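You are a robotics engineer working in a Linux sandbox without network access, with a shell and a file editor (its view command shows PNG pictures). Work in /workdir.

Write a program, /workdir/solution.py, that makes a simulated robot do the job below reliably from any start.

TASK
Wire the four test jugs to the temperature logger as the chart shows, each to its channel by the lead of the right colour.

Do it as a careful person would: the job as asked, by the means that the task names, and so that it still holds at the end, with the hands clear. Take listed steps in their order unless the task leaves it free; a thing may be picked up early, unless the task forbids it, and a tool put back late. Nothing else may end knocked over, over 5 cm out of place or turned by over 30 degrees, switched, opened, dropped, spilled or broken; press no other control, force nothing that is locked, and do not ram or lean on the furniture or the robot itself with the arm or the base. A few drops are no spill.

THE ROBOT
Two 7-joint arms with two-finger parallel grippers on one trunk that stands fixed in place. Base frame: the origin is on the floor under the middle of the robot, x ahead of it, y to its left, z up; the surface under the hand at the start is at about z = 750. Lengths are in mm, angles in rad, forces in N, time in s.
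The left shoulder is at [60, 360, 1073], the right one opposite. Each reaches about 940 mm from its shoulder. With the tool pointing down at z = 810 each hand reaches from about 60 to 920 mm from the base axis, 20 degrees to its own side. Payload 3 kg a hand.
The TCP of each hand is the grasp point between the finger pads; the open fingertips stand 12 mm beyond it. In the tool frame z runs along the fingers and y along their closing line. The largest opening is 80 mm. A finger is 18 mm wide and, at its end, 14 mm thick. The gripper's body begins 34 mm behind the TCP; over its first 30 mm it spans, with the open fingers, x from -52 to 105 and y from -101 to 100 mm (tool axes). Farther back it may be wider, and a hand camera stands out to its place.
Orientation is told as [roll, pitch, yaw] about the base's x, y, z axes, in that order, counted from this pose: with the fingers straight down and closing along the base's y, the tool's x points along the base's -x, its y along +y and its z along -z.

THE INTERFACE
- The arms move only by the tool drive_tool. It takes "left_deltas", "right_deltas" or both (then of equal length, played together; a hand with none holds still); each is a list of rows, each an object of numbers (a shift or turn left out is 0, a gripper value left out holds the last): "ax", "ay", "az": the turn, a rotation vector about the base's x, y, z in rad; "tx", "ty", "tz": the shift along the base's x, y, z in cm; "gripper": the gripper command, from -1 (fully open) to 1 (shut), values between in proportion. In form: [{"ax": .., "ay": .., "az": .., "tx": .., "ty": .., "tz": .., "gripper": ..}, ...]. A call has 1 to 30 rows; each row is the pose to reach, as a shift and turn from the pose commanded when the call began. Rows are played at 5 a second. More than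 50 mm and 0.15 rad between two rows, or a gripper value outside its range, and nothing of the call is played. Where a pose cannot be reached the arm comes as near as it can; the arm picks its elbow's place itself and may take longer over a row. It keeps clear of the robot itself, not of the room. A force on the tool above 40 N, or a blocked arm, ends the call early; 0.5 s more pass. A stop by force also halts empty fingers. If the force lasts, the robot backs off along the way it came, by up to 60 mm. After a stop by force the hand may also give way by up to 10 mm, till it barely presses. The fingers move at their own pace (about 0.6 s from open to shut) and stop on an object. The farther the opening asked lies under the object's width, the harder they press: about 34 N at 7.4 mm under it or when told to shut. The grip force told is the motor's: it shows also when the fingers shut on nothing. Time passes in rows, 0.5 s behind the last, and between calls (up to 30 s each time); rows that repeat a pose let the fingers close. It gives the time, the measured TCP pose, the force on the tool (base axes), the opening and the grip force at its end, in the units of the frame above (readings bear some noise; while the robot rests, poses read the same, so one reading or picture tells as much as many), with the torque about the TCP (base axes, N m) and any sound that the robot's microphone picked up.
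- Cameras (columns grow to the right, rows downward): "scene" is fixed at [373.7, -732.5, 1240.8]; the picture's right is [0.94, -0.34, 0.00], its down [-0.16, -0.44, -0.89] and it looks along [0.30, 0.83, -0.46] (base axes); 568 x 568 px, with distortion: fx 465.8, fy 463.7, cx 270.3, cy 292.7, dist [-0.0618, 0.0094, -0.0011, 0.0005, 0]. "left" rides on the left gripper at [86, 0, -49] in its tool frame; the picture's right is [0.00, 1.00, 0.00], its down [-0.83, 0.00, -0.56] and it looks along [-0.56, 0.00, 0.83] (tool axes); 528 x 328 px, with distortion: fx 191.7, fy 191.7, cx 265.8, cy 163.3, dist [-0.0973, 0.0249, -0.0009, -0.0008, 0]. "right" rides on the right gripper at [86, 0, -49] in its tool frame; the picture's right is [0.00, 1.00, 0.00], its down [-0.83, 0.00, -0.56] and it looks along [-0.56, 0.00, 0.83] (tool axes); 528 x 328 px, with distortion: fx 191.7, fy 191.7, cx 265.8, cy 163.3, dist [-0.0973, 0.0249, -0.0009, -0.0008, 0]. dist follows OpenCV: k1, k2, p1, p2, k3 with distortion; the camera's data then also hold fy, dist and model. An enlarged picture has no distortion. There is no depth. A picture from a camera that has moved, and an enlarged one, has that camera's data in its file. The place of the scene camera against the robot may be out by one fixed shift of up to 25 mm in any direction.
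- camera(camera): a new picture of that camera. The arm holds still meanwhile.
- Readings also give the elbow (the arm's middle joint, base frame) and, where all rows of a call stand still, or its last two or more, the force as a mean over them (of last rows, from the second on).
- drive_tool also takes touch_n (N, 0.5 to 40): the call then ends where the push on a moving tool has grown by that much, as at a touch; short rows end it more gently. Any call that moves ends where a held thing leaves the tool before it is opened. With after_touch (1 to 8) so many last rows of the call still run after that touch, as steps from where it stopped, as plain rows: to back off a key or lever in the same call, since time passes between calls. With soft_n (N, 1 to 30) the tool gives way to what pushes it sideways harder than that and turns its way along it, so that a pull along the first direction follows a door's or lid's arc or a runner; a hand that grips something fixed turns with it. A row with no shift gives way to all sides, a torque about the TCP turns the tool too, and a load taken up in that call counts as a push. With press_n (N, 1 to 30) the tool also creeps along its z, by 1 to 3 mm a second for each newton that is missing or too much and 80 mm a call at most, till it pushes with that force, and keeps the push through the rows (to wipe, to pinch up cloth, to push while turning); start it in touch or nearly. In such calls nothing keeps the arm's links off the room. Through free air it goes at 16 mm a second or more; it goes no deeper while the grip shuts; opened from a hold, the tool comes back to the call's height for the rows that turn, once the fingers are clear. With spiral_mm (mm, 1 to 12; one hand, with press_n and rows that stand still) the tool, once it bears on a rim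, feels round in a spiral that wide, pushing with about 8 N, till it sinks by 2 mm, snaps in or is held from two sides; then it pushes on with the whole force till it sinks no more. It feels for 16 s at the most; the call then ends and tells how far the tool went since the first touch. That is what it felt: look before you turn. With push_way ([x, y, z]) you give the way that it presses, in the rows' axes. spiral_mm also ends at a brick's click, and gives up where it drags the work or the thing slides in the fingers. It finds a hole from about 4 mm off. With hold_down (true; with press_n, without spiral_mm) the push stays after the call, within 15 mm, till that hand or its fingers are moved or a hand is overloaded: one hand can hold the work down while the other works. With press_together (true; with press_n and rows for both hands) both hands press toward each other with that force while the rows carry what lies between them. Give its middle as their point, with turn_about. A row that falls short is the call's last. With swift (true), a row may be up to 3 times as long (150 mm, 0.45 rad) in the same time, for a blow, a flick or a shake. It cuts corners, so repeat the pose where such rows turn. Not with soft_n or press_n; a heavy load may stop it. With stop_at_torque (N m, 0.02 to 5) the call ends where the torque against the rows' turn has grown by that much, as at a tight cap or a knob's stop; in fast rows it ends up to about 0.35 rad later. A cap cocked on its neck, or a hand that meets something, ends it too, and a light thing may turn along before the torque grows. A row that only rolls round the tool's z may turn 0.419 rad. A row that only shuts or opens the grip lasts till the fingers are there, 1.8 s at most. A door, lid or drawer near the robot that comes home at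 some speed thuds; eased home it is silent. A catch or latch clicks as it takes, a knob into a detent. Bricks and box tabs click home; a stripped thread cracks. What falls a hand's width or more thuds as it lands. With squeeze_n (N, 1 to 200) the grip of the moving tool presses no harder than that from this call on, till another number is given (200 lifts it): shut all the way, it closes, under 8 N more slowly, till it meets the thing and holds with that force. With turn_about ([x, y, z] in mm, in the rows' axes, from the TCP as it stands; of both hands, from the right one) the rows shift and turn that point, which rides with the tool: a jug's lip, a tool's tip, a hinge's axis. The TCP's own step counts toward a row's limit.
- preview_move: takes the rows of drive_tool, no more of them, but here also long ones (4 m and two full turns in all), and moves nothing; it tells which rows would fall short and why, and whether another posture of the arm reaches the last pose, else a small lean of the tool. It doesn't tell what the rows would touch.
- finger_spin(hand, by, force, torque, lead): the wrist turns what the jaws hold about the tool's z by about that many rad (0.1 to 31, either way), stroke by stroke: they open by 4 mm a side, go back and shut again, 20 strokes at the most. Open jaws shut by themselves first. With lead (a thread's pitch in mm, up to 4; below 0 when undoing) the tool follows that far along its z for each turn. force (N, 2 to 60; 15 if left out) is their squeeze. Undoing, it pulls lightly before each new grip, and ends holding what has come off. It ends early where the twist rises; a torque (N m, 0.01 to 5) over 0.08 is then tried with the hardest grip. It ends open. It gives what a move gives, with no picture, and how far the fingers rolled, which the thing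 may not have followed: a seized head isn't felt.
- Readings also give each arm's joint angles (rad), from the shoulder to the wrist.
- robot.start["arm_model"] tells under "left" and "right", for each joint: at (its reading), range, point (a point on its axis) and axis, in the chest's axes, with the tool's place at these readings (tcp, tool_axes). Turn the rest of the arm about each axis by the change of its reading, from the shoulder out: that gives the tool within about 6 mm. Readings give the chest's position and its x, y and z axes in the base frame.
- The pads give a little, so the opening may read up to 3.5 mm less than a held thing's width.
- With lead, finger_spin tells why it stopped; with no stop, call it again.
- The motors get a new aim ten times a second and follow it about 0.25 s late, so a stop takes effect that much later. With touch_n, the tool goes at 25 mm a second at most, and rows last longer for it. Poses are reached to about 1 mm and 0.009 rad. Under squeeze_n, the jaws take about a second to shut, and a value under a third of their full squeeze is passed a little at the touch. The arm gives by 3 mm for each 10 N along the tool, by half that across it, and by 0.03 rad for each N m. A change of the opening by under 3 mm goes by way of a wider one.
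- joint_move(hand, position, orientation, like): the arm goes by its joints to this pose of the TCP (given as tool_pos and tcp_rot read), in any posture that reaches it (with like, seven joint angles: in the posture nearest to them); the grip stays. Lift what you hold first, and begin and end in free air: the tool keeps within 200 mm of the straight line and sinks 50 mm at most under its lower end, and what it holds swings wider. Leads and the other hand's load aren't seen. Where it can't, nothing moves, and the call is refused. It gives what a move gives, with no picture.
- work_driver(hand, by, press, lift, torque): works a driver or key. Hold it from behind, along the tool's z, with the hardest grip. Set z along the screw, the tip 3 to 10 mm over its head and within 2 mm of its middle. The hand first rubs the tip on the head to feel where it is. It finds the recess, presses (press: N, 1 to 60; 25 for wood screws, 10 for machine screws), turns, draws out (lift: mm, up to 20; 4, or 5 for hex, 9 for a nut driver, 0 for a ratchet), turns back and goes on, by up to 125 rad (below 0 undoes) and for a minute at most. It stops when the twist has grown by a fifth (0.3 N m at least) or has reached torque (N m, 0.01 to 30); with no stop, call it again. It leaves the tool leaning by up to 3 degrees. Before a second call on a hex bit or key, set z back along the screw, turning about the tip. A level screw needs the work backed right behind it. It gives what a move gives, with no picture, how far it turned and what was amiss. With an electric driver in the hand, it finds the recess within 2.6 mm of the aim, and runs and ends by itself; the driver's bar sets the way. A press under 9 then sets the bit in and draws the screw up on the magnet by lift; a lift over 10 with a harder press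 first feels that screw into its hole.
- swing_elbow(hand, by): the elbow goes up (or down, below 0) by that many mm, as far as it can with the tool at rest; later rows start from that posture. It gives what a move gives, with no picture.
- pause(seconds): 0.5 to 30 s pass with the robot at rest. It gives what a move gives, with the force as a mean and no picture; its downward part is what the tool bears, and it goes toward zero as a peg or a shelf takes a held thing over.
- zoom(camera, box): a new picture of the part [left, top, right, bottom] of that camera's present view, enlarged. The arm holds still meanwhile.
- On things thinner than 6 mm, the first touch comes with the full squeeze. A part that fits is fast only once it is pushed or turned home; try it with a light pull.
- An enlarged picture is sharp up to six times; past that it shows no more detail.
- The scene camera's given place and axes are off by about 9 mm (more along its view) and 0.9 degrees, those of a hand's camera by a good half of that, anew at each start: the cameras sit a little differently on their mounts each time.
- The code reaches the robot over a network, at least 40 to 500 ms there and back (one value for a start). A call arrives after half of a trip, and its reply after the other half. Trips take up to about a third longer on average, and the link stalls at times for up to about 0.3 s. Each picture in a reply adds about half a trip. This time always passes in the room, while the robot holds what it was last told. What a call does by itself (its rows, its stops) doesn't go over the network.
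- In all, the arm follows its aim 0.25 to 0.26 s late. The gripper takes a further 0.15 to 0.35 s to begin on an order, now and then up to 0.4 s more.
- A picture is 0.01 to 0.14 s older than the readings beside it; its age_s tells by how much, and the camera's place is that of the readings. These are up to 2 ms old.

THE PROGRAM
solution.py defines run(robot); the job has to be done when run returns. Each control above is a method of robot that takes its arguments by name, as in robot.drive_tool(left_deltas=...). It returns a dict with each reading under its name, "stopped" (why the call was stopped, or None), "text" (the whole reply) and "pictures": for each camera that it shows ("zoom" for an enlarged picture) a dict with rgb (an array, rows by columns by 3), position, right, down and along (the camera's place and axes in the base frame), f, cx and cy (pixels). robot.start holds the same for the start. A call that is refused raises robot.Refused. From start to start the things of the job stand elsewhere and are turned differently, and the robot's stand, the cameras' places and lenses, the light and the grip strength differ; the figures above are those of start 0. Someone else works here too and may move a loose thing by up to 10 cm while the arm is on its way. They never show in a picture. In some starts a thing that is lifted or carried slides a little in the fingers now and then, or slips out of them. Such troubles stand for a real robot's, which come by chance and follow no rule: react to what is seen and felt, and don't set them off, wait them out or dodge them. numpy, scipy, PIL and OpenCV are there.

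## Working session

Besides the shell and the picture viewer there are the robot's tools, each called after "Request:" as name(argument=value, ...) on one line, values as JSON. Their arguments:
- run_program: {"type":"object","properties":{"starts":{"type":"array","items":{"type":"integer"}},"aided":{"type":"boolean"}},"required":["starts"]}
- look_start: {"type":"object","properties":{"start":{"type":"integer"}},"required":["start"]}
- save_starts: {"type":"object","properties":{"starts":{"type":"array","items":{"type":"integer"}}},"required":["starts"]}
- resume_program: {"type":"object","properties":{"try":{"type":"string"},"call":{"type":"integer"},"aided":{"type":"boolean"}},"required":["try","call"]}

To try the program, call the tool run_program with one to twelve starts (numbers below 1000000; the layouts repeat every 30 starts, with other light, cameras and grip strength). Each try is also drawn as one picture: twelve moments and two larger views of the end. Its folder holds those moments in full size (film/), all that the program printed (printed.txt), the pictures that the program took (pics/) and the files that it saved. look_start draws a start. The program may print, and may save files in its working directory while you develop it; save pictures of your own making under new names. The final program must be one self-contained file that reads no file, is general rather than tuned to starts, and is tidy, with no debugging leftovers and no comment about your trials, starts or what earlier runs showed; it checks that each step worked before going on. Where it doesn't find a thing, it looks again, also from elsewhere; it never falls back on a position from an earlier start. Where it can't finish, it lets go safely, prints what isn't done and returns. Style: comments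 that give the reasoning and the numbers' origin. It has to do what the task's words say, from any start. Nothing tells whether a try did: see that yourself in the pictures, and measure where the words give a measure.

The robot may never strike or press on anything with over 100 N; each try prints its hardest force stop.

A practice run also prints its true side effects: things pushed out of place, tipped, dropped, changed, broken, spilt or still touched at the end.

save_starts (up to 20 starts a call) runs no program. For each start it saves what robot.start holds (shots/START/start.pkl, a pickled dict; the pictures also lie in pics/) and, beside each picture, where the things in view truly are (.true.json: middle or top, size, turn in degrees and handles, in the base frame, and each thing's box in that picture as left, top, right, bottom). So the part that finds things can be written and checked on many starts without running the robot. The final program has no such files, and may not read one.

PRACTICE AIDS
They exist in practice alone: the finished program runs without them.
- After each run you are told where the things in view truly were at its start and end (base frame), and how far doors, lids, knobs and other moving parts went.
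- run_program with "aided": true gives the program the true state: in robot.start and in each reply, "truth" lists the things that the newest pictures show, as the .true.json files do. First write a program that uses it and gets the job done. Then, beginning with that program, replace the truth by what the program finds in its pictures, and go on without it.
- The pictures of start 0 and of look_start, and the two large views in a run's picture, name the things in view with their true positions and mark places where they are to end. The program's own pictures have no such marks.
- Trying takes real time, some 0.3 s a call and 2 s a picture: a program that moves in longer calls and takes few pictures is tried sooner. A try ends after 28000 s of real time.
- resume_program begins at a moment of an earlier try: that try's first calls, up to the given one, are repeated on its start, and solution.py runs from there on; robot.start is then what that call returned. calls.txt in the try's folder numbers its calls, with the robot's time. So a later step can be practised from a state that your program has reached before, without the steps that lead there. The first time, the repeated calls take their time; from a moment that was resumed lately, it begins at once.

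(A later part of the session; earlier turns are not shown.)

View /workdir/v/a.png

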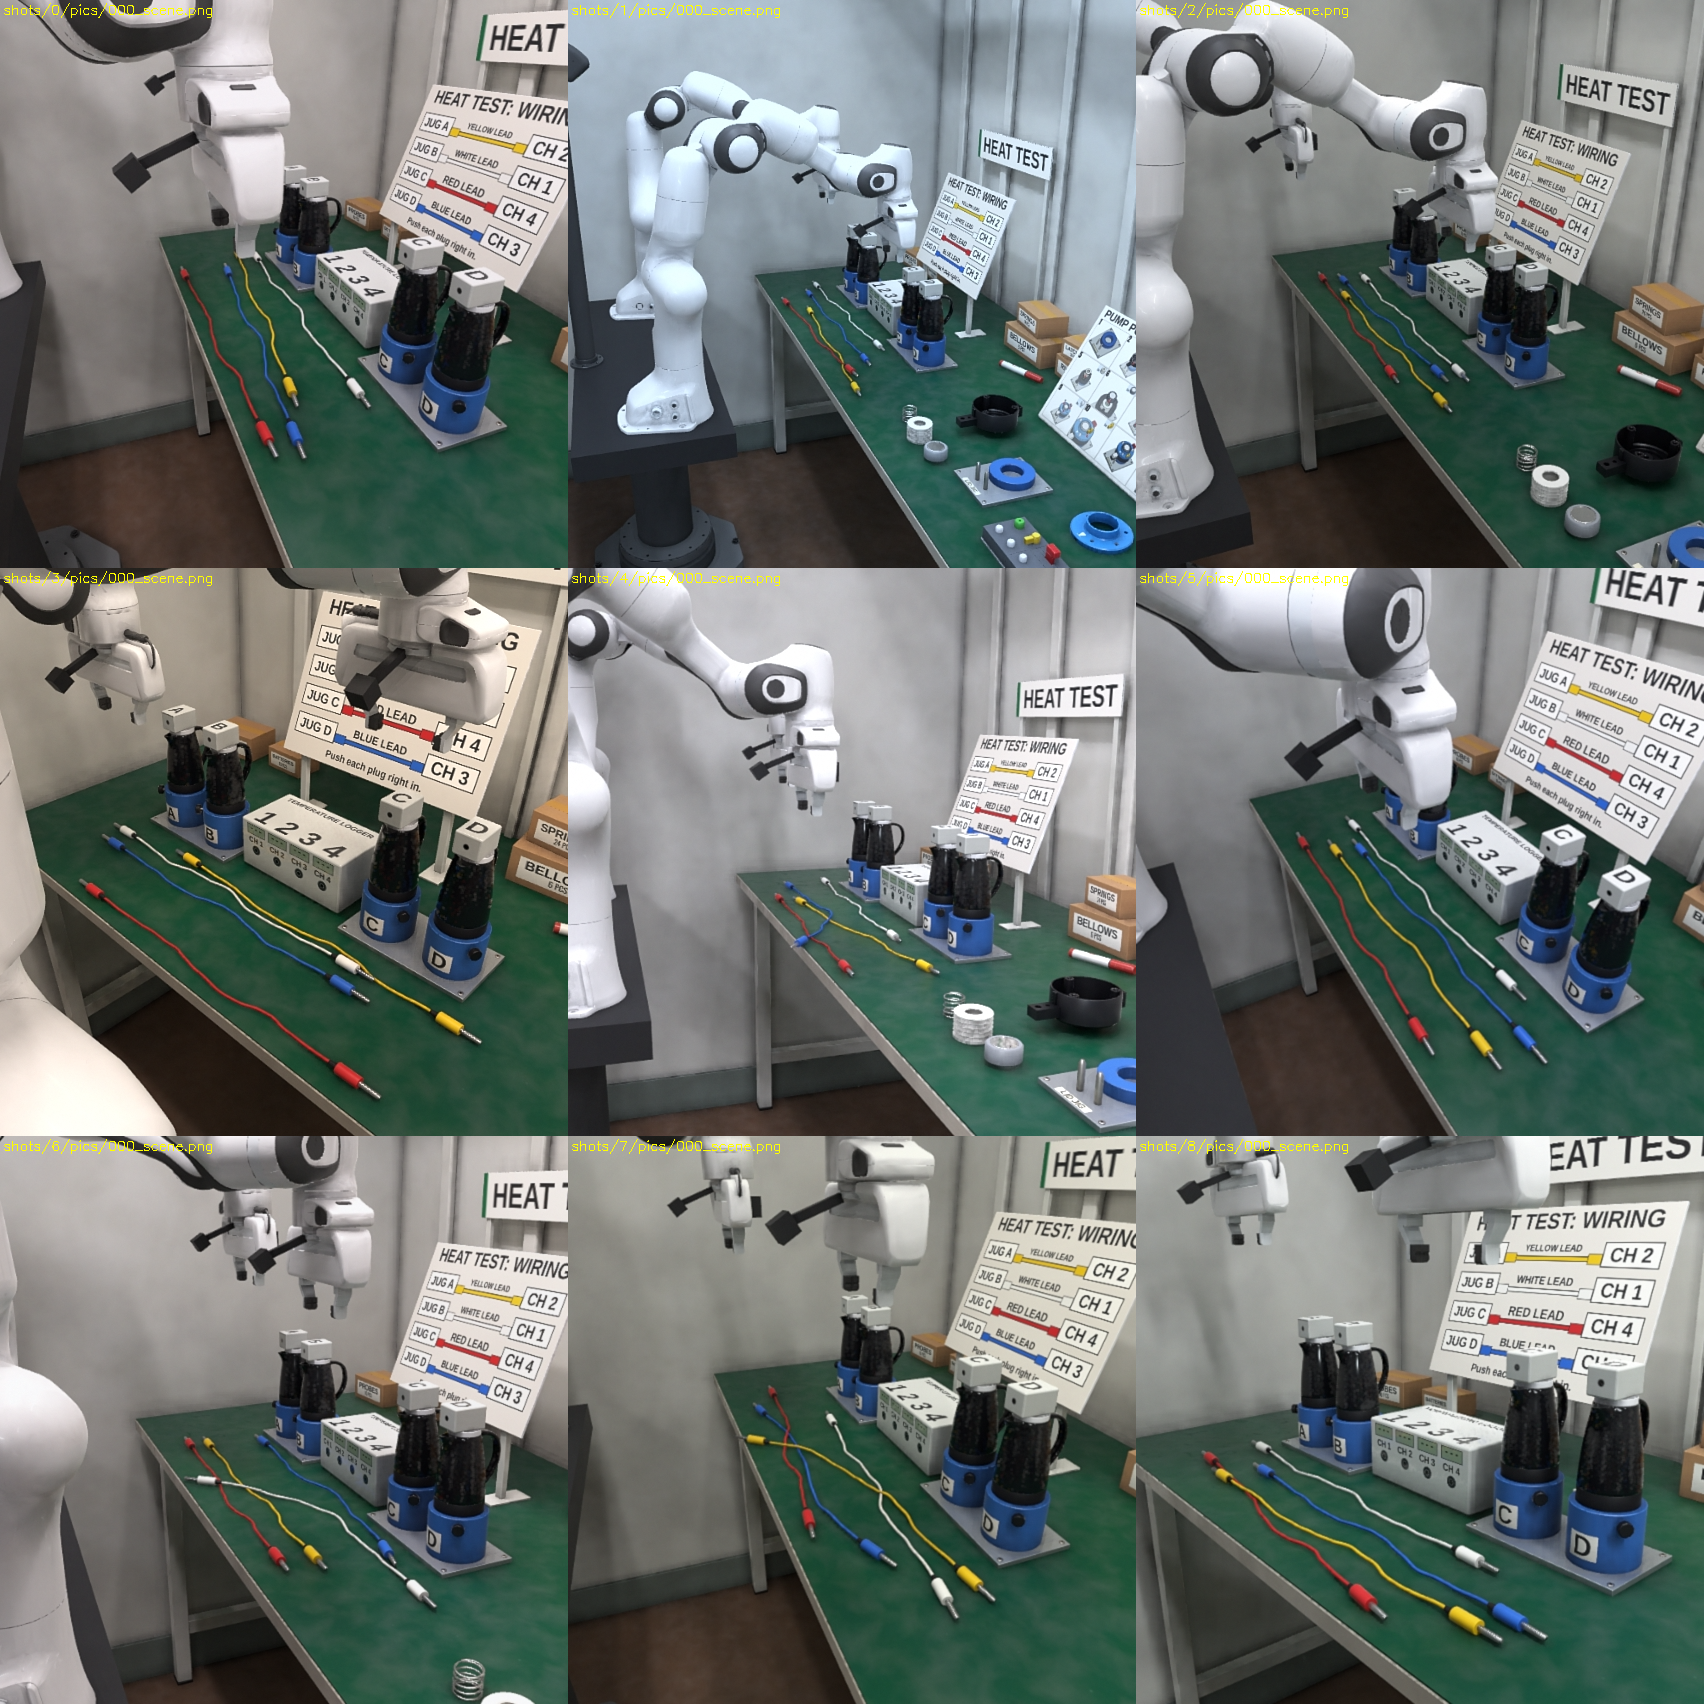

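View /workdir/v/b.png

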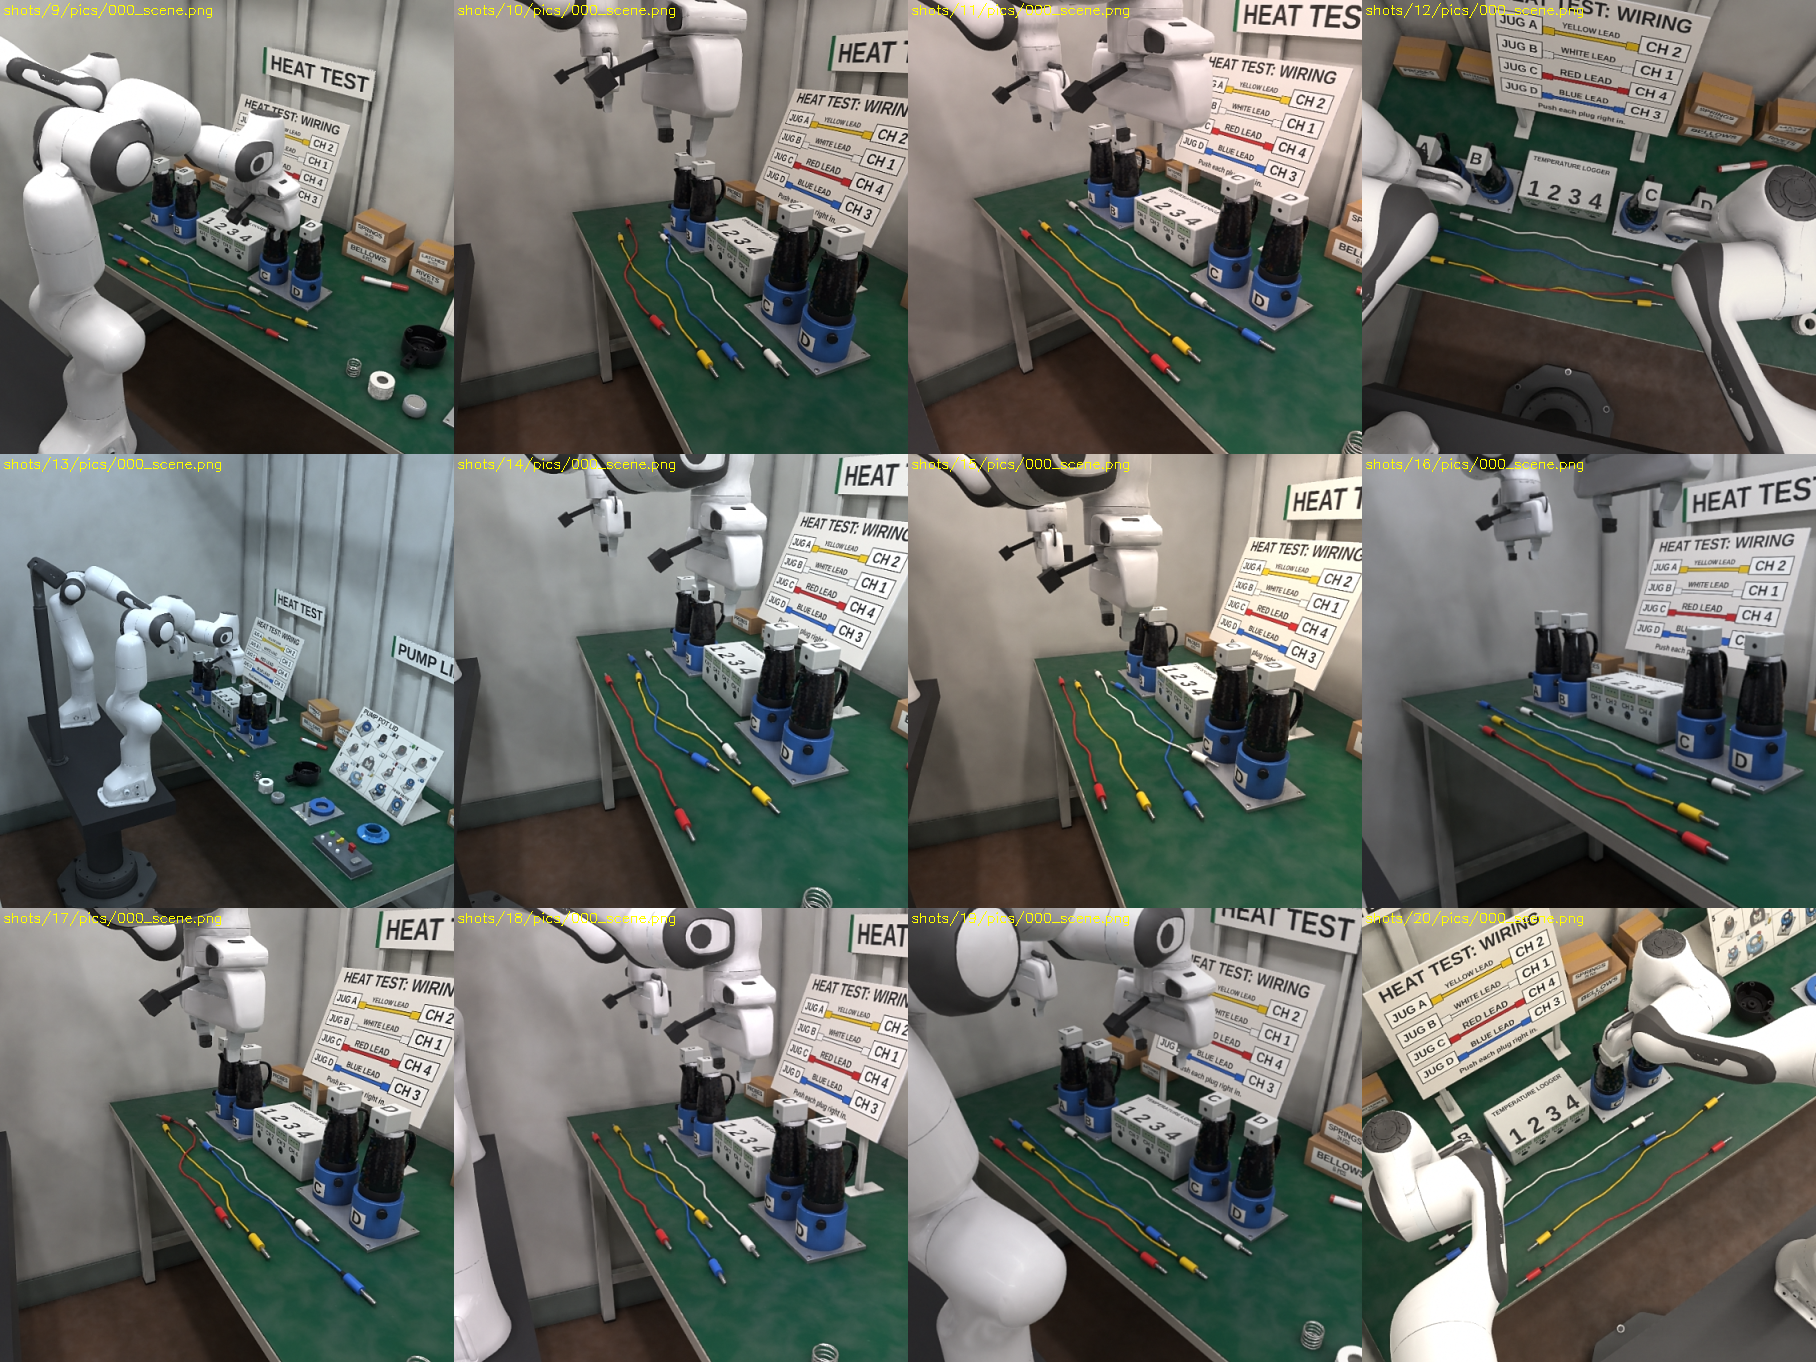

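View /workdir/v/c.png

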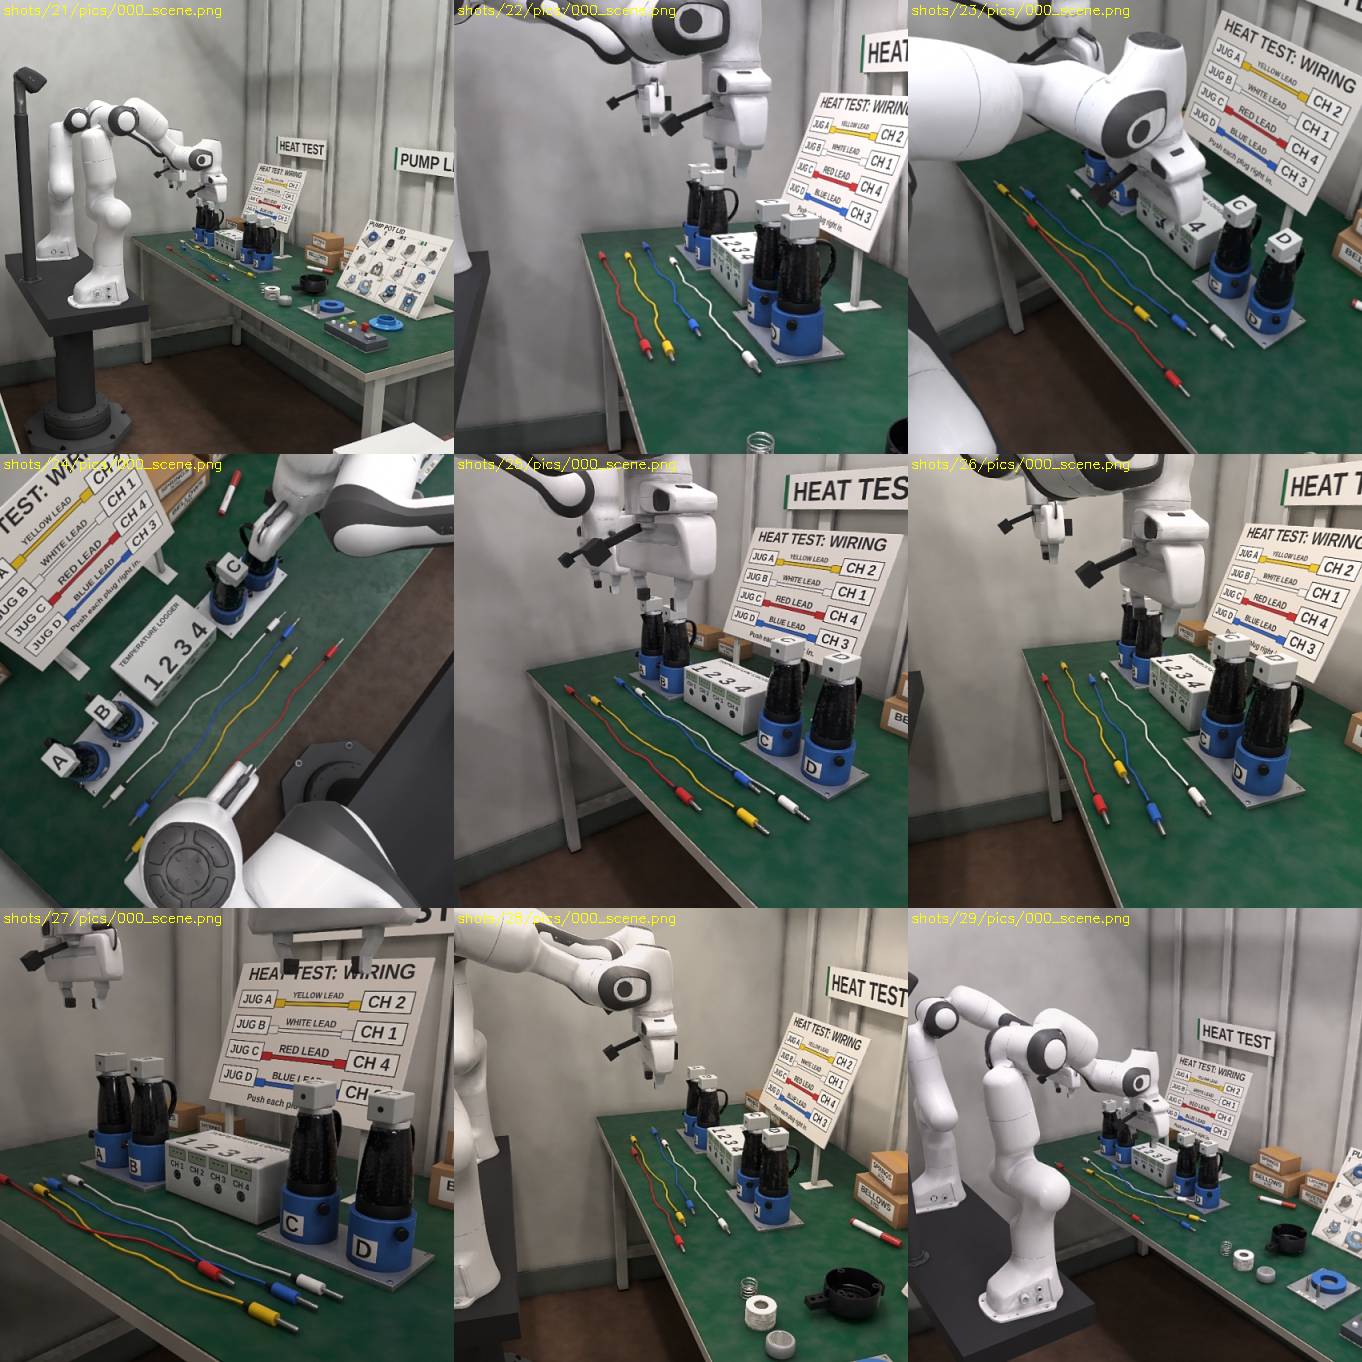

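```bash
cd /workdir; cat > dev/t1.py <<'E'
import json,pickle,numpy as np
for s in range(30):
    T={}
    for c in ['scene','left','right']:
        for t in json.load(open(f'shots/{s}/pics/000_{c}.true.json'))['things']:
            T[(t['name'],tuple(t['centre']))]=t
    d=pickle.load(open(f'shots/{s}/start.pkl','rb'))
    print(s,' '.join(f"{t['name'][0]}({t['centre'][0]:.0f},{t['centre'][1]:.0f},{t['centre'][2]:.0f};{t['yaw']:.0f},{t.get('tilt')})" for k,t in sorted(T.items()) if 'plug' in k[0]), [k for k in T if 'plug' not in k[0] and 'lead' not in k[0]])
for s in range(30):
    d=pickle.load(open(f'shots/{s}/start.pkl','rb'))
    o=f"{s} {d['chest position']} {d['arm_model']['left']['point'][0]} "
    for h in ['left']:
        p=d['pictures'][h]; o+=f"{d[h+'_tool_pos']} {np.round(p['position']-d[h+'_tool_pos'],1)} {np.round(p['along'],2)} f={p['f']} {p['rgb'].shape} k1={p.get('dist',[0])[0]} "
    print(o, d['right_tool_pos'], d['pictures']['right']['f'])
E
python3 dev/t1.py
```

```text
0 b(548,-317,757;174,90) b(600,234,757;175,90) r(500,251,757;-178,90) r(510,-302,757;-180,90) w(675,-261,757;176,90) w(689,293,757;-175,90) y(579,-223,757;172,90) y(651,327,757;173,90) []
1 b(558,310,757;-179,90) b(564,-244,757;180,90) r(463,257,757;-175,90) r(505,-296,757;-172,90) w(604,385,757;-171,90) w(631,-168,757;-179,90) y(484,-398,757;176,90) y(518,155,757;177,90) []
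2 b(598,309,757;-178,90) b(607,-245,757;-180,90) r(518,-210,757;176,90) r(552,343,757;177,90) w(647,-259,757;177,90) w(654,295,757;-175,90) y(563,-346,757;179,90) y(568,208,757;-180,90) [('large steel spring', (605.0, -570.0, 766.0))]
3 b(514,277,757;-178,90) b(525,-277,757;-180,90) r(404,176,757;-178,90) r(413,-377,757;-180,90) w(555,299,757;-173,90) w(563,-255,757;179,90) y(568,-420,757;178,90) y(580,133,757;180,90) []
4 b(470,-212,757;139,90) b(578,304,757;-174,90) r(511,-383,757;178,90) r(519,171,757;180,90) w(669,-223,757;176,90) w(687,331,757;-176,90) y(560,125,757;-170,90) y(652,-422,757;-171,90) []
5 b(528,330,757;-179,90) b(532,-224,757;180,90) r(408,-139,757;177,90) r(428,414,757;179,90) w(555,427,757;-172,90) w(576,-126,757;-180,90) y(474,-201,757;179,90) y(479,353,757;-180,90) []
6 b(581,-214,757;-12,90) b(591,336,757;2,90) r(426,-171,758;11,90) r(442,382,758;-8,90) w(410,166,758;64,90) w(563,-334,758;47,90) y(476,-188,757;179,90) y(480,366,757;-180,90) []
7 b(537,275,757;-170,90) b(578,-271,757;-161,90) r(513,-173,757;171,90) r(588,373,757;177,90) w(621,-378,757;12,90) w(667,173,757;-10,90) y(491,132,757;-130,90) y(668,-370,757;-173,90) []
8 b(499,-325,757;177,90) b(518,228,757;179,90) r(410,-203,757;172,90) r(476,347,757;176,90) w(559,-208,757;176,90) w(574,345,757;-175,90) y(457,252,757;176,90) y(463,-302,757;180,90) []
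9 b(586,-264,757;-161,90) b(591,273,757;-173,90) r(510,146,757;-172,90) r(577,-404,757;-174,90) w(656,304,757;-171,90) w(685,-250,757;-179,90) y(565,108,757;-180,90) y(666,-430,757;-170,90) [('large steel spring', (605.0, -620.0, 766.0))]
10 b(616,-208,757;1,90) b(707,331,758;23,85) r(530,-83,757;-170,90) r(624,452,757;172,90) w(675,-250,757;-1,90) w(687,304,757;-3,90) y(568,-209,757;179,90) y(570,342,757;171,90) []
11 b(616,154,757;-173,90) b(673,-397,757;-175,90) r(501,-353,757;179,90) r(508,201,757;-180,90) w(671,-265,757;176,90) w(693,288,757;-176,90) y(557,-341,757;178,90) y(567,212,757;180,90) []
12 b(565,-123,757;177,90) b(589,430,757;178,90) r(489,258,757;179,90) r(543,-292,757;-177,90) w(614,-201,757;176,90) w(635,352,757;-176,90) y(509,395,757;-179,90) y(515,-154,757;-174,90) [('large steel spring', (555.0, -470.0, 766.0))]
13 b(559,399,757;-176,90) b(589,-154,757;-178,90) r(419,295,757;-178,90) r(430,-259,757;-180,90) w(490,-324,757;169,90) w(582,223,757;168,90) y(485,227,757;-172,90) y(559,-322,757;-173,90) []
14 b(600,-244,757;-157,90) b(602,298,757;-178,90) r(507,174,757;-179,90) r(512,-380,757;180,90) w(660,-235,757;178,90) w(660,319,757;-174,90) y(588,168,757;167,90) y(653,-370,757;-174,90) []
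15 b(642,-310,757;-1,90) b(680,226,757;18,90) r(502,-243,757;176,90) r(529,311,757;178,90) w(649,339,757;-179,90) w(717,-206,766;-171,93) y(566,-286,757;179,90) y(569,267,757;-180,90) [('large steel spring', (605.0, -570.0, 766.0))]
16 b(562,306,757;-177,90) b(583,-248,757;-179,90) r(475,115,757;-179,90) r(477,-439,757;179,90) w(612,191,757;-171,90) w(636,-362,757;-180,90) y(525,169,757;-179,90) y(531,-385,757;180,90) []
17 b(630,139,757;-178,90) b(644,-415,757;-179,90) r(538,-163,757;176,90) r(593,357,757;23,90) w(650,292,757;-7,90) w(656,-262,757;9,90) y(559,-263,757;178,90) y(574,290,757;174,90) []
18 b(466,-371,758;139,90) b(518,178,758;-84,90) r(416,-244,757;179,90) r(416,310,757;-179,90) w(549,-323,757;175,90) w(576,230,757;-177,90) y(484,347,757;0,90) y(511,-203,757;3,90) []
19 b(488,-225,757;177,90) b(508,329,757;179,90) r(426,280,757;-179,90) r(431,-274,757;180,90) w(588,-341,757;178,90) w(593,213,757;-174,90) y(473,223,757;-179,90) y(477,-331,757;180,90) []
20 b(516,-259,757;177,90) b(541,294,757;178,90) r(400,168,757;-178,90) r(409,-385,757;-180,90) w(572,-264,757;177,90) w(581,289,757;-175,90) y(457,105,757;-174,90) y(511,-446,757;-175,90) []
21 b(557,-357,757;173,90) b(615,194,757;175,90) r(511,-343,757;175,90) r(548,210,757;177,90) w(658,-233,757;177,90) w(667,321,757;-174,90) y(668,-379,757;178,90) y(681,175,757;179,90) [('large steel spring', (605.0, -570.0, 766.0))]
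22 b(578,-188,757;178,90) b(588,366,757;180,90) r(462,303,757;-178,90) r(477,-251,757;-179,90) w(630,216,757;-174,90) w(631,-338,757;178,90) y(512,-266,757;178,90) y(527,287,757;179,90) [('large steel spring', (555.0, -570.0, 766.0))]
23 b(522,287,757;-174,90) b(576,-264,757;-175,90) r(478,191,757;-179,90) r(481,-363,757;180,90) w(621,-330,757;178,90) w(621,224,757;-174,90) y(478,349,757;-174,90) y(527,-203,757;-176,90) []
24 b(516,412,757;-178,90) b(525,-142,757;-180,90) r(413,-170,757;178,90) r(422,384,757;180,90) w(563,-133,757;176,90) w(585,420,757;-176,90) y(473,473,757;-178,90) y(483,-80,757;-180,90) [('large steel spring', (505.0, -470.0, 766.0)), ('marker pen', (875.0, -340.0, 759.0)), ('box of springs', (1000.0, -230.0, 850.0))]
25 b(637,-238,757;176,90) b(669,315,757;177,90) r(523,-219,757;179,90) r(528,335,757;-180,90) w(650,-333,757;175,90) w(678,220,757;-177,90) y(557,235,757;-178,90) y(573,-318,757;-179,90) []
26 b(573,-326,757;174,90) b(627,226,757;175,90) r(501,-279,757;179,90) r(505,275,757;-180,90) w(655,-312,757;177,90) w(666,242,757;-175,90) y(563,-199,757;178,90) y(575,355,757;179,90) [('large steel spring', (605.0, -570.0, 766.0))]
27 b(514,-327,757;179,90) b(514,227,757;-179,90) r(455,321,757;3,90) r(489,-224,757;-4,90) w(552,-336,757;178,90) w(552,218,757;-174,90) y(462,-337,757;-179,90) y(479,215,757;180,90) []
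28 b(601,-198,757;175,90) b(642,354,757;177,90) r(526,-357,757;178,90) r(539,197,757;179,90) w(649,-310,757;178,90) w(649,244,757;-174,90) y(558,302,757;-179,90) y(560,-252,757;179,90) []
29 b(613,-337,757;179,90) b(692,202,757;165,90) r(510,-205,757;178,90) r(525,349,757;179,90) w(645,344,757;-177,90) w(720,-195,766;-166,93) y(591,230,757;7,90) y(671,-313,757;18,90) [('large steel spring', (605.0, -520.0, 766.0))]
0 [0.0, 0.1, 1073.1] [60.0, 360.0, 0.0] [555.1, 137.7, 1110.0] [-86.3   0.1  49. ] [ 0.56 -0.   -0.83] f=191.7 (328, 528, 3) k1=-0.0973  [475.3, -294.8, 1063.7] 191.7
1 [0.1, -0.1, 1073.0] [60.0, 360.0, 0.0] [605.6, 259.9, 1097.1] [-86.4   0.3  49. ] [ 0.56  0.   -0.83] f=191.7 (328, 528, 3) k1=-0.0973  [644.9, -216.2, 1047.6] 191.7
2 [-0.1, 0.0, 1072.9] [60.0, 360.0, 0.0] [460.4, 229.3, 1082.2] [-87.3  -0.3  47.8] [ 0.56  0.   -0.83] f=191.7 (328, 528, 3) k1=-0.0973  [636.4, -243.4, 1043.2] 191.7
3 [0.1, -0.1, 1073.0] [60.0, 360.0, 0.0] [513.2, 186.5, 1043.6] [-85.8  -0.4  49.1] [ 0.56 -0.   -0.83] f=191.7 (328, 528, 3) k1=-0.0973  [611.4, -266.6, 1106.6] 191.7
4 [0.2, -0.0, 1073.1] [60.0, 360.0, 0.0] [540.1, 164.6, 1051.3] [-85.8   0.1  49. ] [ 0.56  0.   -0.83] f=191.7 (328, 528, 3) k1=-0.0973  [472.3, -274.7, 1037.7] 191.7
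5 [0.0, 0.2, 1073.0] [60.0, 360.0, 0.0] [509.0, 369.7, 1135.6] [-85.7  -0.1  49. ] [ 0.56 -0.   -0.83] f=191.7 (328, 528, 3) k1=-0.0973  [407.7, -48.7, 1093.2] 191.7
6 [-0.1, 0.1, 1072.9] [60.0, 360.0, 0.0] [540.6, 249.3, 1115.9] [-85.5   0.1  49. ] [ 0.56  0.   -0.83] f=191.7 (328, 528, 3) k1=-0.0973  [521.5, -114.8, 1112.1] 191.7
7 [-0.2, -0.2, 1073.1] [60.0, 360.0, 0.0] [498.5, 217.0, 1115.3] [-85.8   0.   49. ] [ 0.56  0.   -0.83] f=191.7 (328, 528, 3) k1=-0.0973  [568.4, -237.5, 1107.4] 191.7
8 [-0.1, 0.0, 1073.2] [60.0, 360.0, 0.0] [559.3, 303.2, 1119.7] [-86.   -0.2  49. ] [ 0.56 -0.   -0.83] f=191.7 (328, 528, 3) k1=-0.0973  [503.3, -222.2, 1101.7] 191.7
9 [-0.0, -0.1, 1073.0] [60.0, 360.0, 0.0] [571.9, 236.5, 1076.3] [-86.2   0.3  48.8] [ 0.56  0.   -0.83] f=191.7 (328, 528, 3) k1=-0.0973  [570.2, -338.3, 1053.6] 191.7
10 [0.1, -0.2, 1073.0] [60.0, 360.0, 0.0] [534.1, 312.2, 1125.4] [-86.2   0.4  49.1] [ 0.56  0.   -0.83] f=191.7 (328, 528, 3) k1=-0.0973  [507.5, -217.4, 1130.2] 191.7
11 [0.0, -0.0, 1073.1] [60.0, 360.0, 0.0] [567.9, 148.3, 1046.6] [-85.8  -0.3  49.1] [ 0.56  0.   -0.83] f=191.7 (328, 528, 3) k1=-0.0973  [503.5, -286.9, 1111.9] 191.7
12 [0.3, -0.0, 1073.0] [60.0, 360.0, 0.0] [598.6, 324.7, 1103.9] [-85.7  -0.4  49.1] [ 0.56 -0.   -0.83] f=191.7 (328, 528, 3) k1=-0.0973  [630.3, -193.6, 1076.8] 191.7
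13 [-0.2, 0.1, 1073.0] [60.0, 360.0, 0.0] [490.2, 227.2, 1045.4] [-85.5   0.   49.2] [ 0.56 -0.   -0.83] f=191.7 (328, 528, 3) k1=-0.0973  [566.2, -155.5, 1054.5] 191.7
14 [-0.0, 0.2, 1072.9] [60.0, 360.0, 0.0] [527.3, 186.7, 1083.5] [-86.5   0.2  49.1] [ 0.56 -0.   -0.83] f=191.7 (328, 528, 3) k1=-0.0973  [619.4, -211.9, 1047.6] 191.7
15 [0.0, 0.2, 1073.0] [60.0, 360.0, 0.0] [495.1, 158.8, 1064.9] [-85.9  -0.6  49.1] [ 0.56  0.   -0.83] f=191.7 (328, 528, 3) k1=-0.0973  [534.1, -232.1, 1049.6] 191.7
16 [-0.0, -0.1, 1073.0] [60.0, 360.0, 0.0] [637.3, 218.8, 1118.0] [-85.5   0.   48.8] [ 0.56  0.   -0.83] f=191.7 (328, 528, 3) k1=-0.0973  [475.2, -313.4, 1137.9] 191.7
17 [-0.3, 0.2, 1073.0] [60.0, 360.0, 0.0] [651.8, 204.7, 1036.1] [-85.7   0.4  48.8] [ 0.56  0.   -0.83] f=191.7 (328, 528, 3) k1=-0.0973  [511.9, -201.7, 1090.4] 191.7
18 [0.0, -0.2, 1072.9] [60.0, 360.0, 0.0] [547.6, 211.1, 1058.2] [-86.    0.   48.7] [ 0.56 -0.   -0.83] f=191.7 (328, 528, 3) k1=-0.0973  [531.6, -271.9, 1070.8] 191.7
19 [-0.0, -0.0, 1072.9] [60.0, 360.0, 0.0] [507.5, 227.4, 1100.2] [-85.9  -0.3  48.8] [ 0.56  0.   -0.83] f=191.7 (328, 528, 3) k1=-0.0973  [502.1, -197.3, 1132.5] 191.7
20 [0.1, 0.0, 1072.9] [60.0, 360.0, 0.0] [568.3, 241.9, 1068.8] [-86.3   0.2  49.1] [ 0.56 -0.   -0.83] f=191.7 (328, 528, 3) k1=-0.0973  [615.3, -271.5, 1066.5] 191.7
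21 [-0.1, 0.1, 1072.9] [60.0, 360.0, 0.0] [600.8, 257.5, 1056.8] [-86.1   0.   48.9] [ 0.56 -0.   -0.83] f=191.7 (328, 528, 3) k1=-0.0973  [533.7, -264.3, 1036.0] 191.7
22 [0.1, -0.1, 1072.9] [60.0, 360.0, 0.0] [599.9, 321.4, 1077.0] [-85.9   0.3  49.1] [ 0.56 -0.   -0.83] f=191.7 (328, 528, 3) k1=-0.0973  [611.2, -274.5, 1065.2] 191.7
23 [0.0, -0.1, 1073.1] [60.0, 360.0, 0.0] [587.3, 140.7, 1118.2] [-86.2  -0.1  49.1] [ 0.56  0.   -0.83] f=191.7 (328, 528, 3) k1=-0.0973  [500.8, -237.5, 1085.0] 191.7
24 [0.0, 0.0, 1073.0] [60.0, 360.0, 0.0] [415.3, 307.1, 1130.4] [-86.    0.   48.8] [ 0.56 -0.   -0.83] f=191.7 (328, 528, 3) k1=-0.0973  [614.3, -166.4, 1069.3] 191.7
25 [0.0, 0.0, 1073.1] [60.0, 360.0, 0.0] [620.3, 261.4, 1038.0] [-85.7   0.   48.7] [ 0.56 -0.   -0.83] f=191.7 (328, 528, 3) k1=-0.0973  [502.5, -174.3, 1089.7] 191.7
26 [0.0, -0.1, 1073.0] [60.0, 360.0, 0.0] [526.3, 203.8, 1087.1] [-85.8  -0.1  49.2] [ 0.56  0.   -0.83] f=191.7 (328, 528, 3) k1=-0.0973  [595.1, -229.5, 1039.6] 191.7
27 [-0.1, 0.1, 1073.0] [60.0, 360.0, 0.0] [585.1, 202.4, 1086.2] [-86.   0.  49.] [ 0.56 -0.   -0.83] f=191.7 (328, 528, 3) k1=-0.0973  [574.1, -305.0, 1135.8] 191.7
28 [0.1, 0.0, 1072.9] [60.0, 360.0, 0.0] [570.1, 200.3, 1134.4] [-86.2   0.6  49.1] [ 0.56 -0.   -0.83] f=191.7 (328, 528, 3) k1=-0.0973  [501.2, -227.7, 1107.7] 191.7
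29 [0.0, 0.0, 1073.1] [60.0, 360.0, 0.0] [560.0, 345.3, 1059.4] [-85.6   0.   48.9] [ 0.56  0.   -0.83] f=191.7 (328, 528, 3) k1=-0.0973  [516.2, -228.1, 1043.7] 191.7
```

```bash
cd /workdir; cat > dev/lib0.py <<'E'
import numpy as np, cv2, pickle, time
from scipy.spatial.transform import Rotation as Rot
R_REST = np.diag([-1.0, 1.0, -1.0])
def tool_rot(yaw=0.0, lean=0.0):
    return Rot.from_euler('yz', [-lean, yaw]).as_matrix() @ R_REST
class Bot:
    def __init__(s, robot):
        s.r = robot; s.last = robot.start; s.cmd = {}; s.log=[]
        for h in ('left', 'right'): s.cmd[h] = s.pose(h)
    def pose(s, h):
        return np.array(s.last[h+'_tool_pos'], float), Rot.from_euler('xyz', s.last[h+'_tcp_rot']).as_matrix() @ R_REST
    def take(s, rep):
        if 'left_tool_pos' in rep: s.last = rep
        return rep
    def move(s, h, p, R=None, grip=None, step=40., astep=0.13, **kw):
        p = np.array(p, float); p0, R0 = s.cmd[h]
        if R is None: R = R0
        w = Rot.from_matrix(R @ R0.T).as_rotvec()
        n = int(max(1, np.ceil(np.linalg.norm(p-p0)/step), np.ceil(np.linalg.norm(w)/astep)))
        rows = []
        for k in range(1, n+1):
            d = (p-p0)*k/n/10; a = w*k/n
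            row = dict(tx=d[0], ty=d[1], tz=d[2], ax=a[0], ay=a[1], az=a[2])
            if grip is not None: row['gripper'] = 1-grip/40
            rows.append({k: float(v) for k, v in row.items()})
        rep = s.take(s.r.drive_tool(**{h+'_deltas': rows}, **kw))
        s.cmd[h] = (p, R) if not rep['stopped'] else s.pose(h)
        q, Q = s.pose(h)
        print('move', h, np.round(p,1), 'err', np.round(q-p, 1), np.round(Rot.from_matrix(Q @ R.T).as_rotvec(), 4), rep['stopped'], rep[h+'_wrist_force'], rep[h+'_gripper_width'], rep[h+'_joint angles'], list(rep.get('pictures', {})), 't', rep['t'])
        return rep
    def snap(s, cam, name, box=None):
        rep = s.r.camera(camera=cam) if box is None else s.r.zoom(camera=cam, box=[int(b) for b in box])
        s.take(rep)
        pic = dict(list(rep['pictures'].values())[0])
        pic['poses'] = {h: s.pose(h) for h in ('left', 'right')}; pic['cam'] = cam; pic['name'] = name; pic['box']=box
        pic['widths']={h: s.last[h+'_gripper_width'] for h in ('left','right')}
        pic['truth']=rep.get('truth')
        pic['text']=rep['text']
        pickle.dump(pic, open(name+'.pkl', 'wb'))
        return pic
E
cat dev/lib0.py > solution.py; cat >> solution.py <<'E'
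def run(robot):
    b = Bot(robot)
    D = np.radians
    p=b.snap('scene','s_hand',[100,100,300,300]); print(p['text'], {k:v for k,v in p.items() if k not in('rgb','text','truth')}, p['rgb'].shape)
    rep=b.move('right',[450,-420,1100]); print(rep['text'])
    b.move('left',[600,0,1050],tool_rot(0,D(-25))); p=b.snap('left','top'); print(p['text'])
    p=b.snap('left','topz',[164,64,364,264]); print(p['text'],{k:v for k,v in p.items() if k not in('rgb','text','truth')}, p['rgb'].shape)
    b.move('left',[560,0,1000],tool_rot(0,D(35))); b.snap('left','front')
    p=b.snap('left','frontz',[114,70,414,257]); print(p['rgb'].shape)
    b.move('left',[660,0,860],tool_rot(0,D(30))); b.snap('left','log1'); b.snap('left','log1z',[164,100,364,300])
    b.snap('scene','s_log',[200,200,450,450])
    b.move('left',[660,0,800],tool_rot(0,D(15)),grip=15); b.snap('left','log2'); b.snap('left','log2z',[184,168,344,328])
    b.move('left',[660,170,1030],tool_rot(0,D(30)),grip=80); b.snap('left','jug1'); b.snap('left','jug1z',[164,100,364,300])
    b.move('left',[500,251,800],tool_rot(D(90),D(0))); b.snap('left','plug1'); b.snap('left','plug1z',[204,130,324,250])
    b.move('left',[550,200,1000],tool_rot(0,0))
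    b.move('right',[520,-100,1130],tool_rot(D(90),D(56))); b.snap('right','hand1'); b.snap('right','hand1z',[164,64,364,264])
E
```

```text
(no output)
```

Request:
run_program(starts=[0], aided=true)

```text
start 0: the program ran to its end; ended at 34 s after 25 calls; force stops 0; side effects: none; picture: runs/004_start0/film.png
truly, at the start (base frame, mm): yellow lead middle [616.0, 52.0, 753.0]; yellow plug middle [651.0, 327.0, 757.0], turned 173.0 degrees; yellow plug middle [579.0, -223.0, 757.0], turned 172.0 degrees; white lead middle [682.0, 16.0, 753.0]; white plug middle [689.0, 293.0, 757.0], turned -175.0 degrees; white plug middle [675.0, -261.0, 757.0], turned 176.0 degrees; red lead middle [506.0, -26.0, 753.0]; red plug middle [500.0, 251.0, 757.0], turned -178.0 degrees; red plug middle [510.0, -302.0, 757.0], turned -180.0 degrees; blue lead middle [575.0, -42.0, 753.0]; blue plug middle [600.0, 234.0, 757.0], turned 175.0 degrees; blue plug middle [548.0, -317.0, 757.0], turned 174.0 degrees
truly, at the end (base frame, mm): yellow lead middle [616.0, 52.0, 753.0]; yellow plug middle [651.0, 327.0, 757.0], turned 173.0 degrees; yellow plug middle [579.0, -223.0, 757.0], turned 172.0 degrees; white lead middle [682.0, 16.0, 753.0]; white plug middle [689.0, 293.0, 757.0], turned -175.0 degrees; white plug middle [675.0, -261.0, 757.0], turned 176.0 degrees; red lead middle [506.0, -26.0, 753.0]; red plug middle [500.0, 251.0, 757.0], turned -178.0 degrees; red plug middle [510.0, -302.0, 757.0], turned -180.0 degrees; blue lead middle [575.0, -42.0, 753.0]; blue plug middle [600.0, 234.0, 757.0], turned 175.0 degrees; blue plug middle [548.0, -317.0, 757.0], turned 174.0 degrees
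ght_moment: [0.03, 0.01, -0.01]
right_gripper_width: 80.0
right_gripper_force: 0.0
right_joint angles: [-0.045, -0.494, -0.099, 2.487, -0.049, 1.147, -0.113]
right_elbow: [-17.2, -366.0, 1388.7]
right joints allow a turn about the tool's z of: [3.142, -4.363]
chest position: [0.1, 0.3, 1073.1]
chest axes: [[1.0, -0.0001, -0.0001], [0.0001, 1.0, -0.0002], [0.0001, 0.0002, 1.0]]
move left [ 600.    0. 1050.] err [-0.3  0.9  0.2] [ 0.0018 -0.0013  0.0012] None [0.3, 0.5, -0.3] 79.8 [0.405, 0.614, 0.166, 1.211, 0.129, 1.693, 0.552] [] t 3.9
taken
1.56 times; it has an f, cx and cy of its own {'position': array([5.4200e+02, 5.0000e-01, 1.1308e+03]), 'right': array([-1.2e-03,  1.0e+00, -6.0e-04]), 'down': array([0.9869, 0.0013, 0.1615]), 'along': array([ 1.615e-01, -5.000e-04, -9.869e-01]), 'f': 299.0, 'cx': 266.6, 'cy': 162.6, 'age_s': 0.031, 'poses': {'left': (array([5.9970e+02, 9.0000e-01, 1.0502e+03]), array([[-0.90686823, -0.00115718, -0.42141272],
       [-0.00181374,  0.99999769,  0.00115718],
       [ 0.4214104 ,  0.00181374, -0.90686823]])), 'right': (array([ 450.9, -420.4, 1101. ]), array([[-0.999998,  0.      ,  0.002   ],
       [ 0.      ,  1.      ,  0.      ],
       [-0.002   ,  0.      , -0.999998]]))}, 'cam': 'left', 'name': 'topz', 'box': [164, 64, 364, 264], 'widths': {'left': 79.8, 'right': 80.0}} (328, 528, 3)
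move left [ 560.    0. 1000.] err [-1.2  0.   0.1] [-0.0057 -0.0031 -0.002 ] None [0.1, 0.4, 0.0] 79.8 [0.658, 0.148, -0.024, 2.206, -0.929, 0.431, 1.426] [] t 7.8
(328, 528, 3)
move left [660.   0. 860.] err [-0.1 -0.4  0.2] [0.0035 0.0016 0.002 ] None [-0.6, -0.8, -1.0] 79.8 [0.559, 0.623, -0.042, 1.861, -0.871, 0.307, 1.323] [] t 10.9
move left [660.   0. 800.] err [-0.7  0.6 -1. ] [-0.001  -0.0012 -0.0003] None [-0.7, -0.8, 0.4] 14.6 [0.36, 0.777, 0.195, 1.733, -0.588, 0.475, 0.988] [] t 14.7
move left [ 660.  170. 1030.] err [0.8 1.3 0.3] [-0.0017  0.0016  0.001 ] None [-0.2, -0.4, -0.6] 80.1 [0.112, 0.126, 0.185, 2.194, -0.487, 0.358, 0.707] [] t 18.6
move left [500. 251. 800.] err [0.  0.6 0.6] [-0.002   0.002   0.0002] None [1.0, 0.3, 0.5] 80.1 [0.113, 0.305, 0.108, 2.538, -0.103, 0.304, 1.887] [] t 23.4
move left [ 550.  200. 1000.] err [-1.6 -0.2 -0.9] [-0.002 -0.004 -0.004] None [-0.9, 0.4, -0.3] 80.1 [0.005, -0.014, 0.311, 2.285, 0.005, 0.867, 0.311] [] t 28.2
move right [ 520. -100. 1130.] err [0.4 1.  3.7] [-0.0034 -0.0056 -0.0011] None [-0.3, 0.7, -0.4] 80.0 [0.88, -0.237, -0.559, 2.316, 1.033, 0.958, -1.861] [] t 32.0
```

```bash
cd /workdir; ls runs/004_start0 runs/004_start0/pics; cat runs/004_start0/calls.txt | cut -c1-200 | head -8; head -c 2500 runs/004_start0/printed.txt; python3 dev/mont.py v/a.png 3 1 $(ls runs/004_start0/pics/*.png | grep -v 000_)
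```

```text
runs/004_start0:
calls.txt
film
film.png
front.pkl
frontz.pkl
hand1.pkl
hand1z.pkl
jug1.pkl
jug1z.pkl
log1.pkl
log1z.pkl
log2.pkl
log2z.pkl
pics
plug1.pkl
plug1z.pkl
printed.txt
s_hand.pkl
s_log.pkl
solution.py
top.pkl
topz.pkl

runs/004_start0/pics:
000_left.json
000_left.png
000_right.json
000_right.png
000_scene.json
000_scene.png
001_zoom.json
001_zoom.png
004_left.json
004_left.png
005_zoom.json
005_zoom.png
008_left.json
008_left.png
009_zoom.json
009_zoom.png
011_left.json
011_left.png
012_zoom.json
012_zoom.png
013_zoom.json
013_zoom.png
016_left.json
016_left.png
017_zoom.json
017_zoom.png
019_left.json
019_left.png
020_zoom.json
020_zoom.png
023_left.json
023_left.png
024_zoom.json
024_zoom.png
028_right.json
028_right.png
029_zoom.json
029_zoom.png
1 0.2 s zoom
2 2.2 s drive_tool
3 3.9 s drive_tool
4 4.2 s camera
5 4.9 s zoom
6 7.8 s drive_tool
7 8.2 s camera
8 8.7 s zoom
2.78 times; it has an f, cx and cy of its own {'position': array([ 373.7, -732.5, 1240.8]), 'right': array([ 0.9406, -0.3396,  0.    ]), 'down': array([-0.1572, -0.4353, -0.8864]), 'along': array([ 0.301 ,  0.8338, -0.4628]), 'f': 1293.8, 'cx': 483.3, 'cy': 547.1, 'age_s': 0.071, 'poses': {'left': (array([ 555.1,  137.7, 1110. ]), array([[-1.,  0.,  0.],
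       [ 0.,  1.,  0.],
       [ 0.,  0., -1.]])), 'right': (array([ 475.3, -294.8, 1063.7]), array([[-1.,  0.,  0.],
       [ 0.,  1.,  0.],
       [ 0.,  0., -1.]]))}, 'cam': 'scene', 'name': 's_hand', 'box': [100, 100, 300, 300], 'widths': {'left': 79.8, 'right': 80.0}} (568, 568, 3)
move right [ 450. -420. 1100.] err [ 1.  -0.9  0.2] [0.004 0.    0.   ] None [0.1, 0.3, -0.6] 80.0 [-0.045, -0.494, -0.099, 2.487, -0.049, 1.147, -0.113] [] t 2.2
t: 2.2
left_tool_pos: [555.2, 137.8, 1109.9]
left_tcp_rot: [0.0, 0.0, 0.0]
left_wrist_force: [0.4, -0.1, 0.1]
left_moment: [-0.02, 0.03, 0.03]
left_gripper_width: 79.8
left_gripper_force: 0.1
left_joint angles: [0.326, -0.042, 0.094, 2.018, 0.003, 1.166, 0.419]
left_elbow: [121.4, 333.3, 1391.8]
right_tool_pos: [451.0, -420.9, 1100.2]
right_tcp_rot: [0.004, 0.0, 0.0]
right_wrist_force: [0.1, 0.3, -0.6]
right_moment: [0.03, 0.01, -0.01]
right_gripper_width: 80.0
right_gripper_force: 0.0
right_joint angles: [-0.045, -0.494, -0.099, 2.487, -0.049, 1.147, -0.113]
right_elbow: [-17.2, -366.0, 1388.7]
right joints allow a turn about the tool's z of: [3.142, -4.363]
chest position: [0.1, 0.3, 1073.1]
chest axes: [[1.0, -0.0001, -0.0001], [0.0001, 1.0, -0.0002], [0.0001, 0.0002, 1.0]]
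move left [ 600.    0. 1050.] err [-0.3  0.9  0.2] [ 0.0018 -0.0013  0.0012] None [0.3, 0.5, -0.3] 79.8 [0.405, 0.614, 0.166, 1.211, 0.129, 1.693, 0.552] [] t 3.9
taken
1.56 times; it has an f, cx and cy of its own {'position': array([5.4200e+02, 5.0000e-01, 1.1308e+03]), 'right': array([-1.2e-03,  1.0e+00, -6.0e-04]), 'down': array([0.9869, 0.0013, 0.1615]), 'along': array([ 1.615e-01, -5.000e-04, -9.869e-01]), 'f': 299.0, 'cx': 266.6, 'cy': 162.6, 'age_s': 0.031, 'poses': {'left': (array([5.9970e+02, 9.0000e-01, 1.0502e+03]), array([[-0.90686823, -0.00115718, -0.42141272],
       [-0.00181374,  0.99999769,  0.00115718],
       [ 0.4214104 ,  0.00181374, -0.90686823]])), 'right': (array([ 450.9, -420.4, 1101. ]), array([[-0.999998,  0.      ,  0.002   ],
       [ 0.      ,  1.      ,  0.      ],
       [-0.002   ,  0.      , -0.999998]]))}, 'cam': 'left', 'name': 'topz', 'box': [164, 64, 36
```

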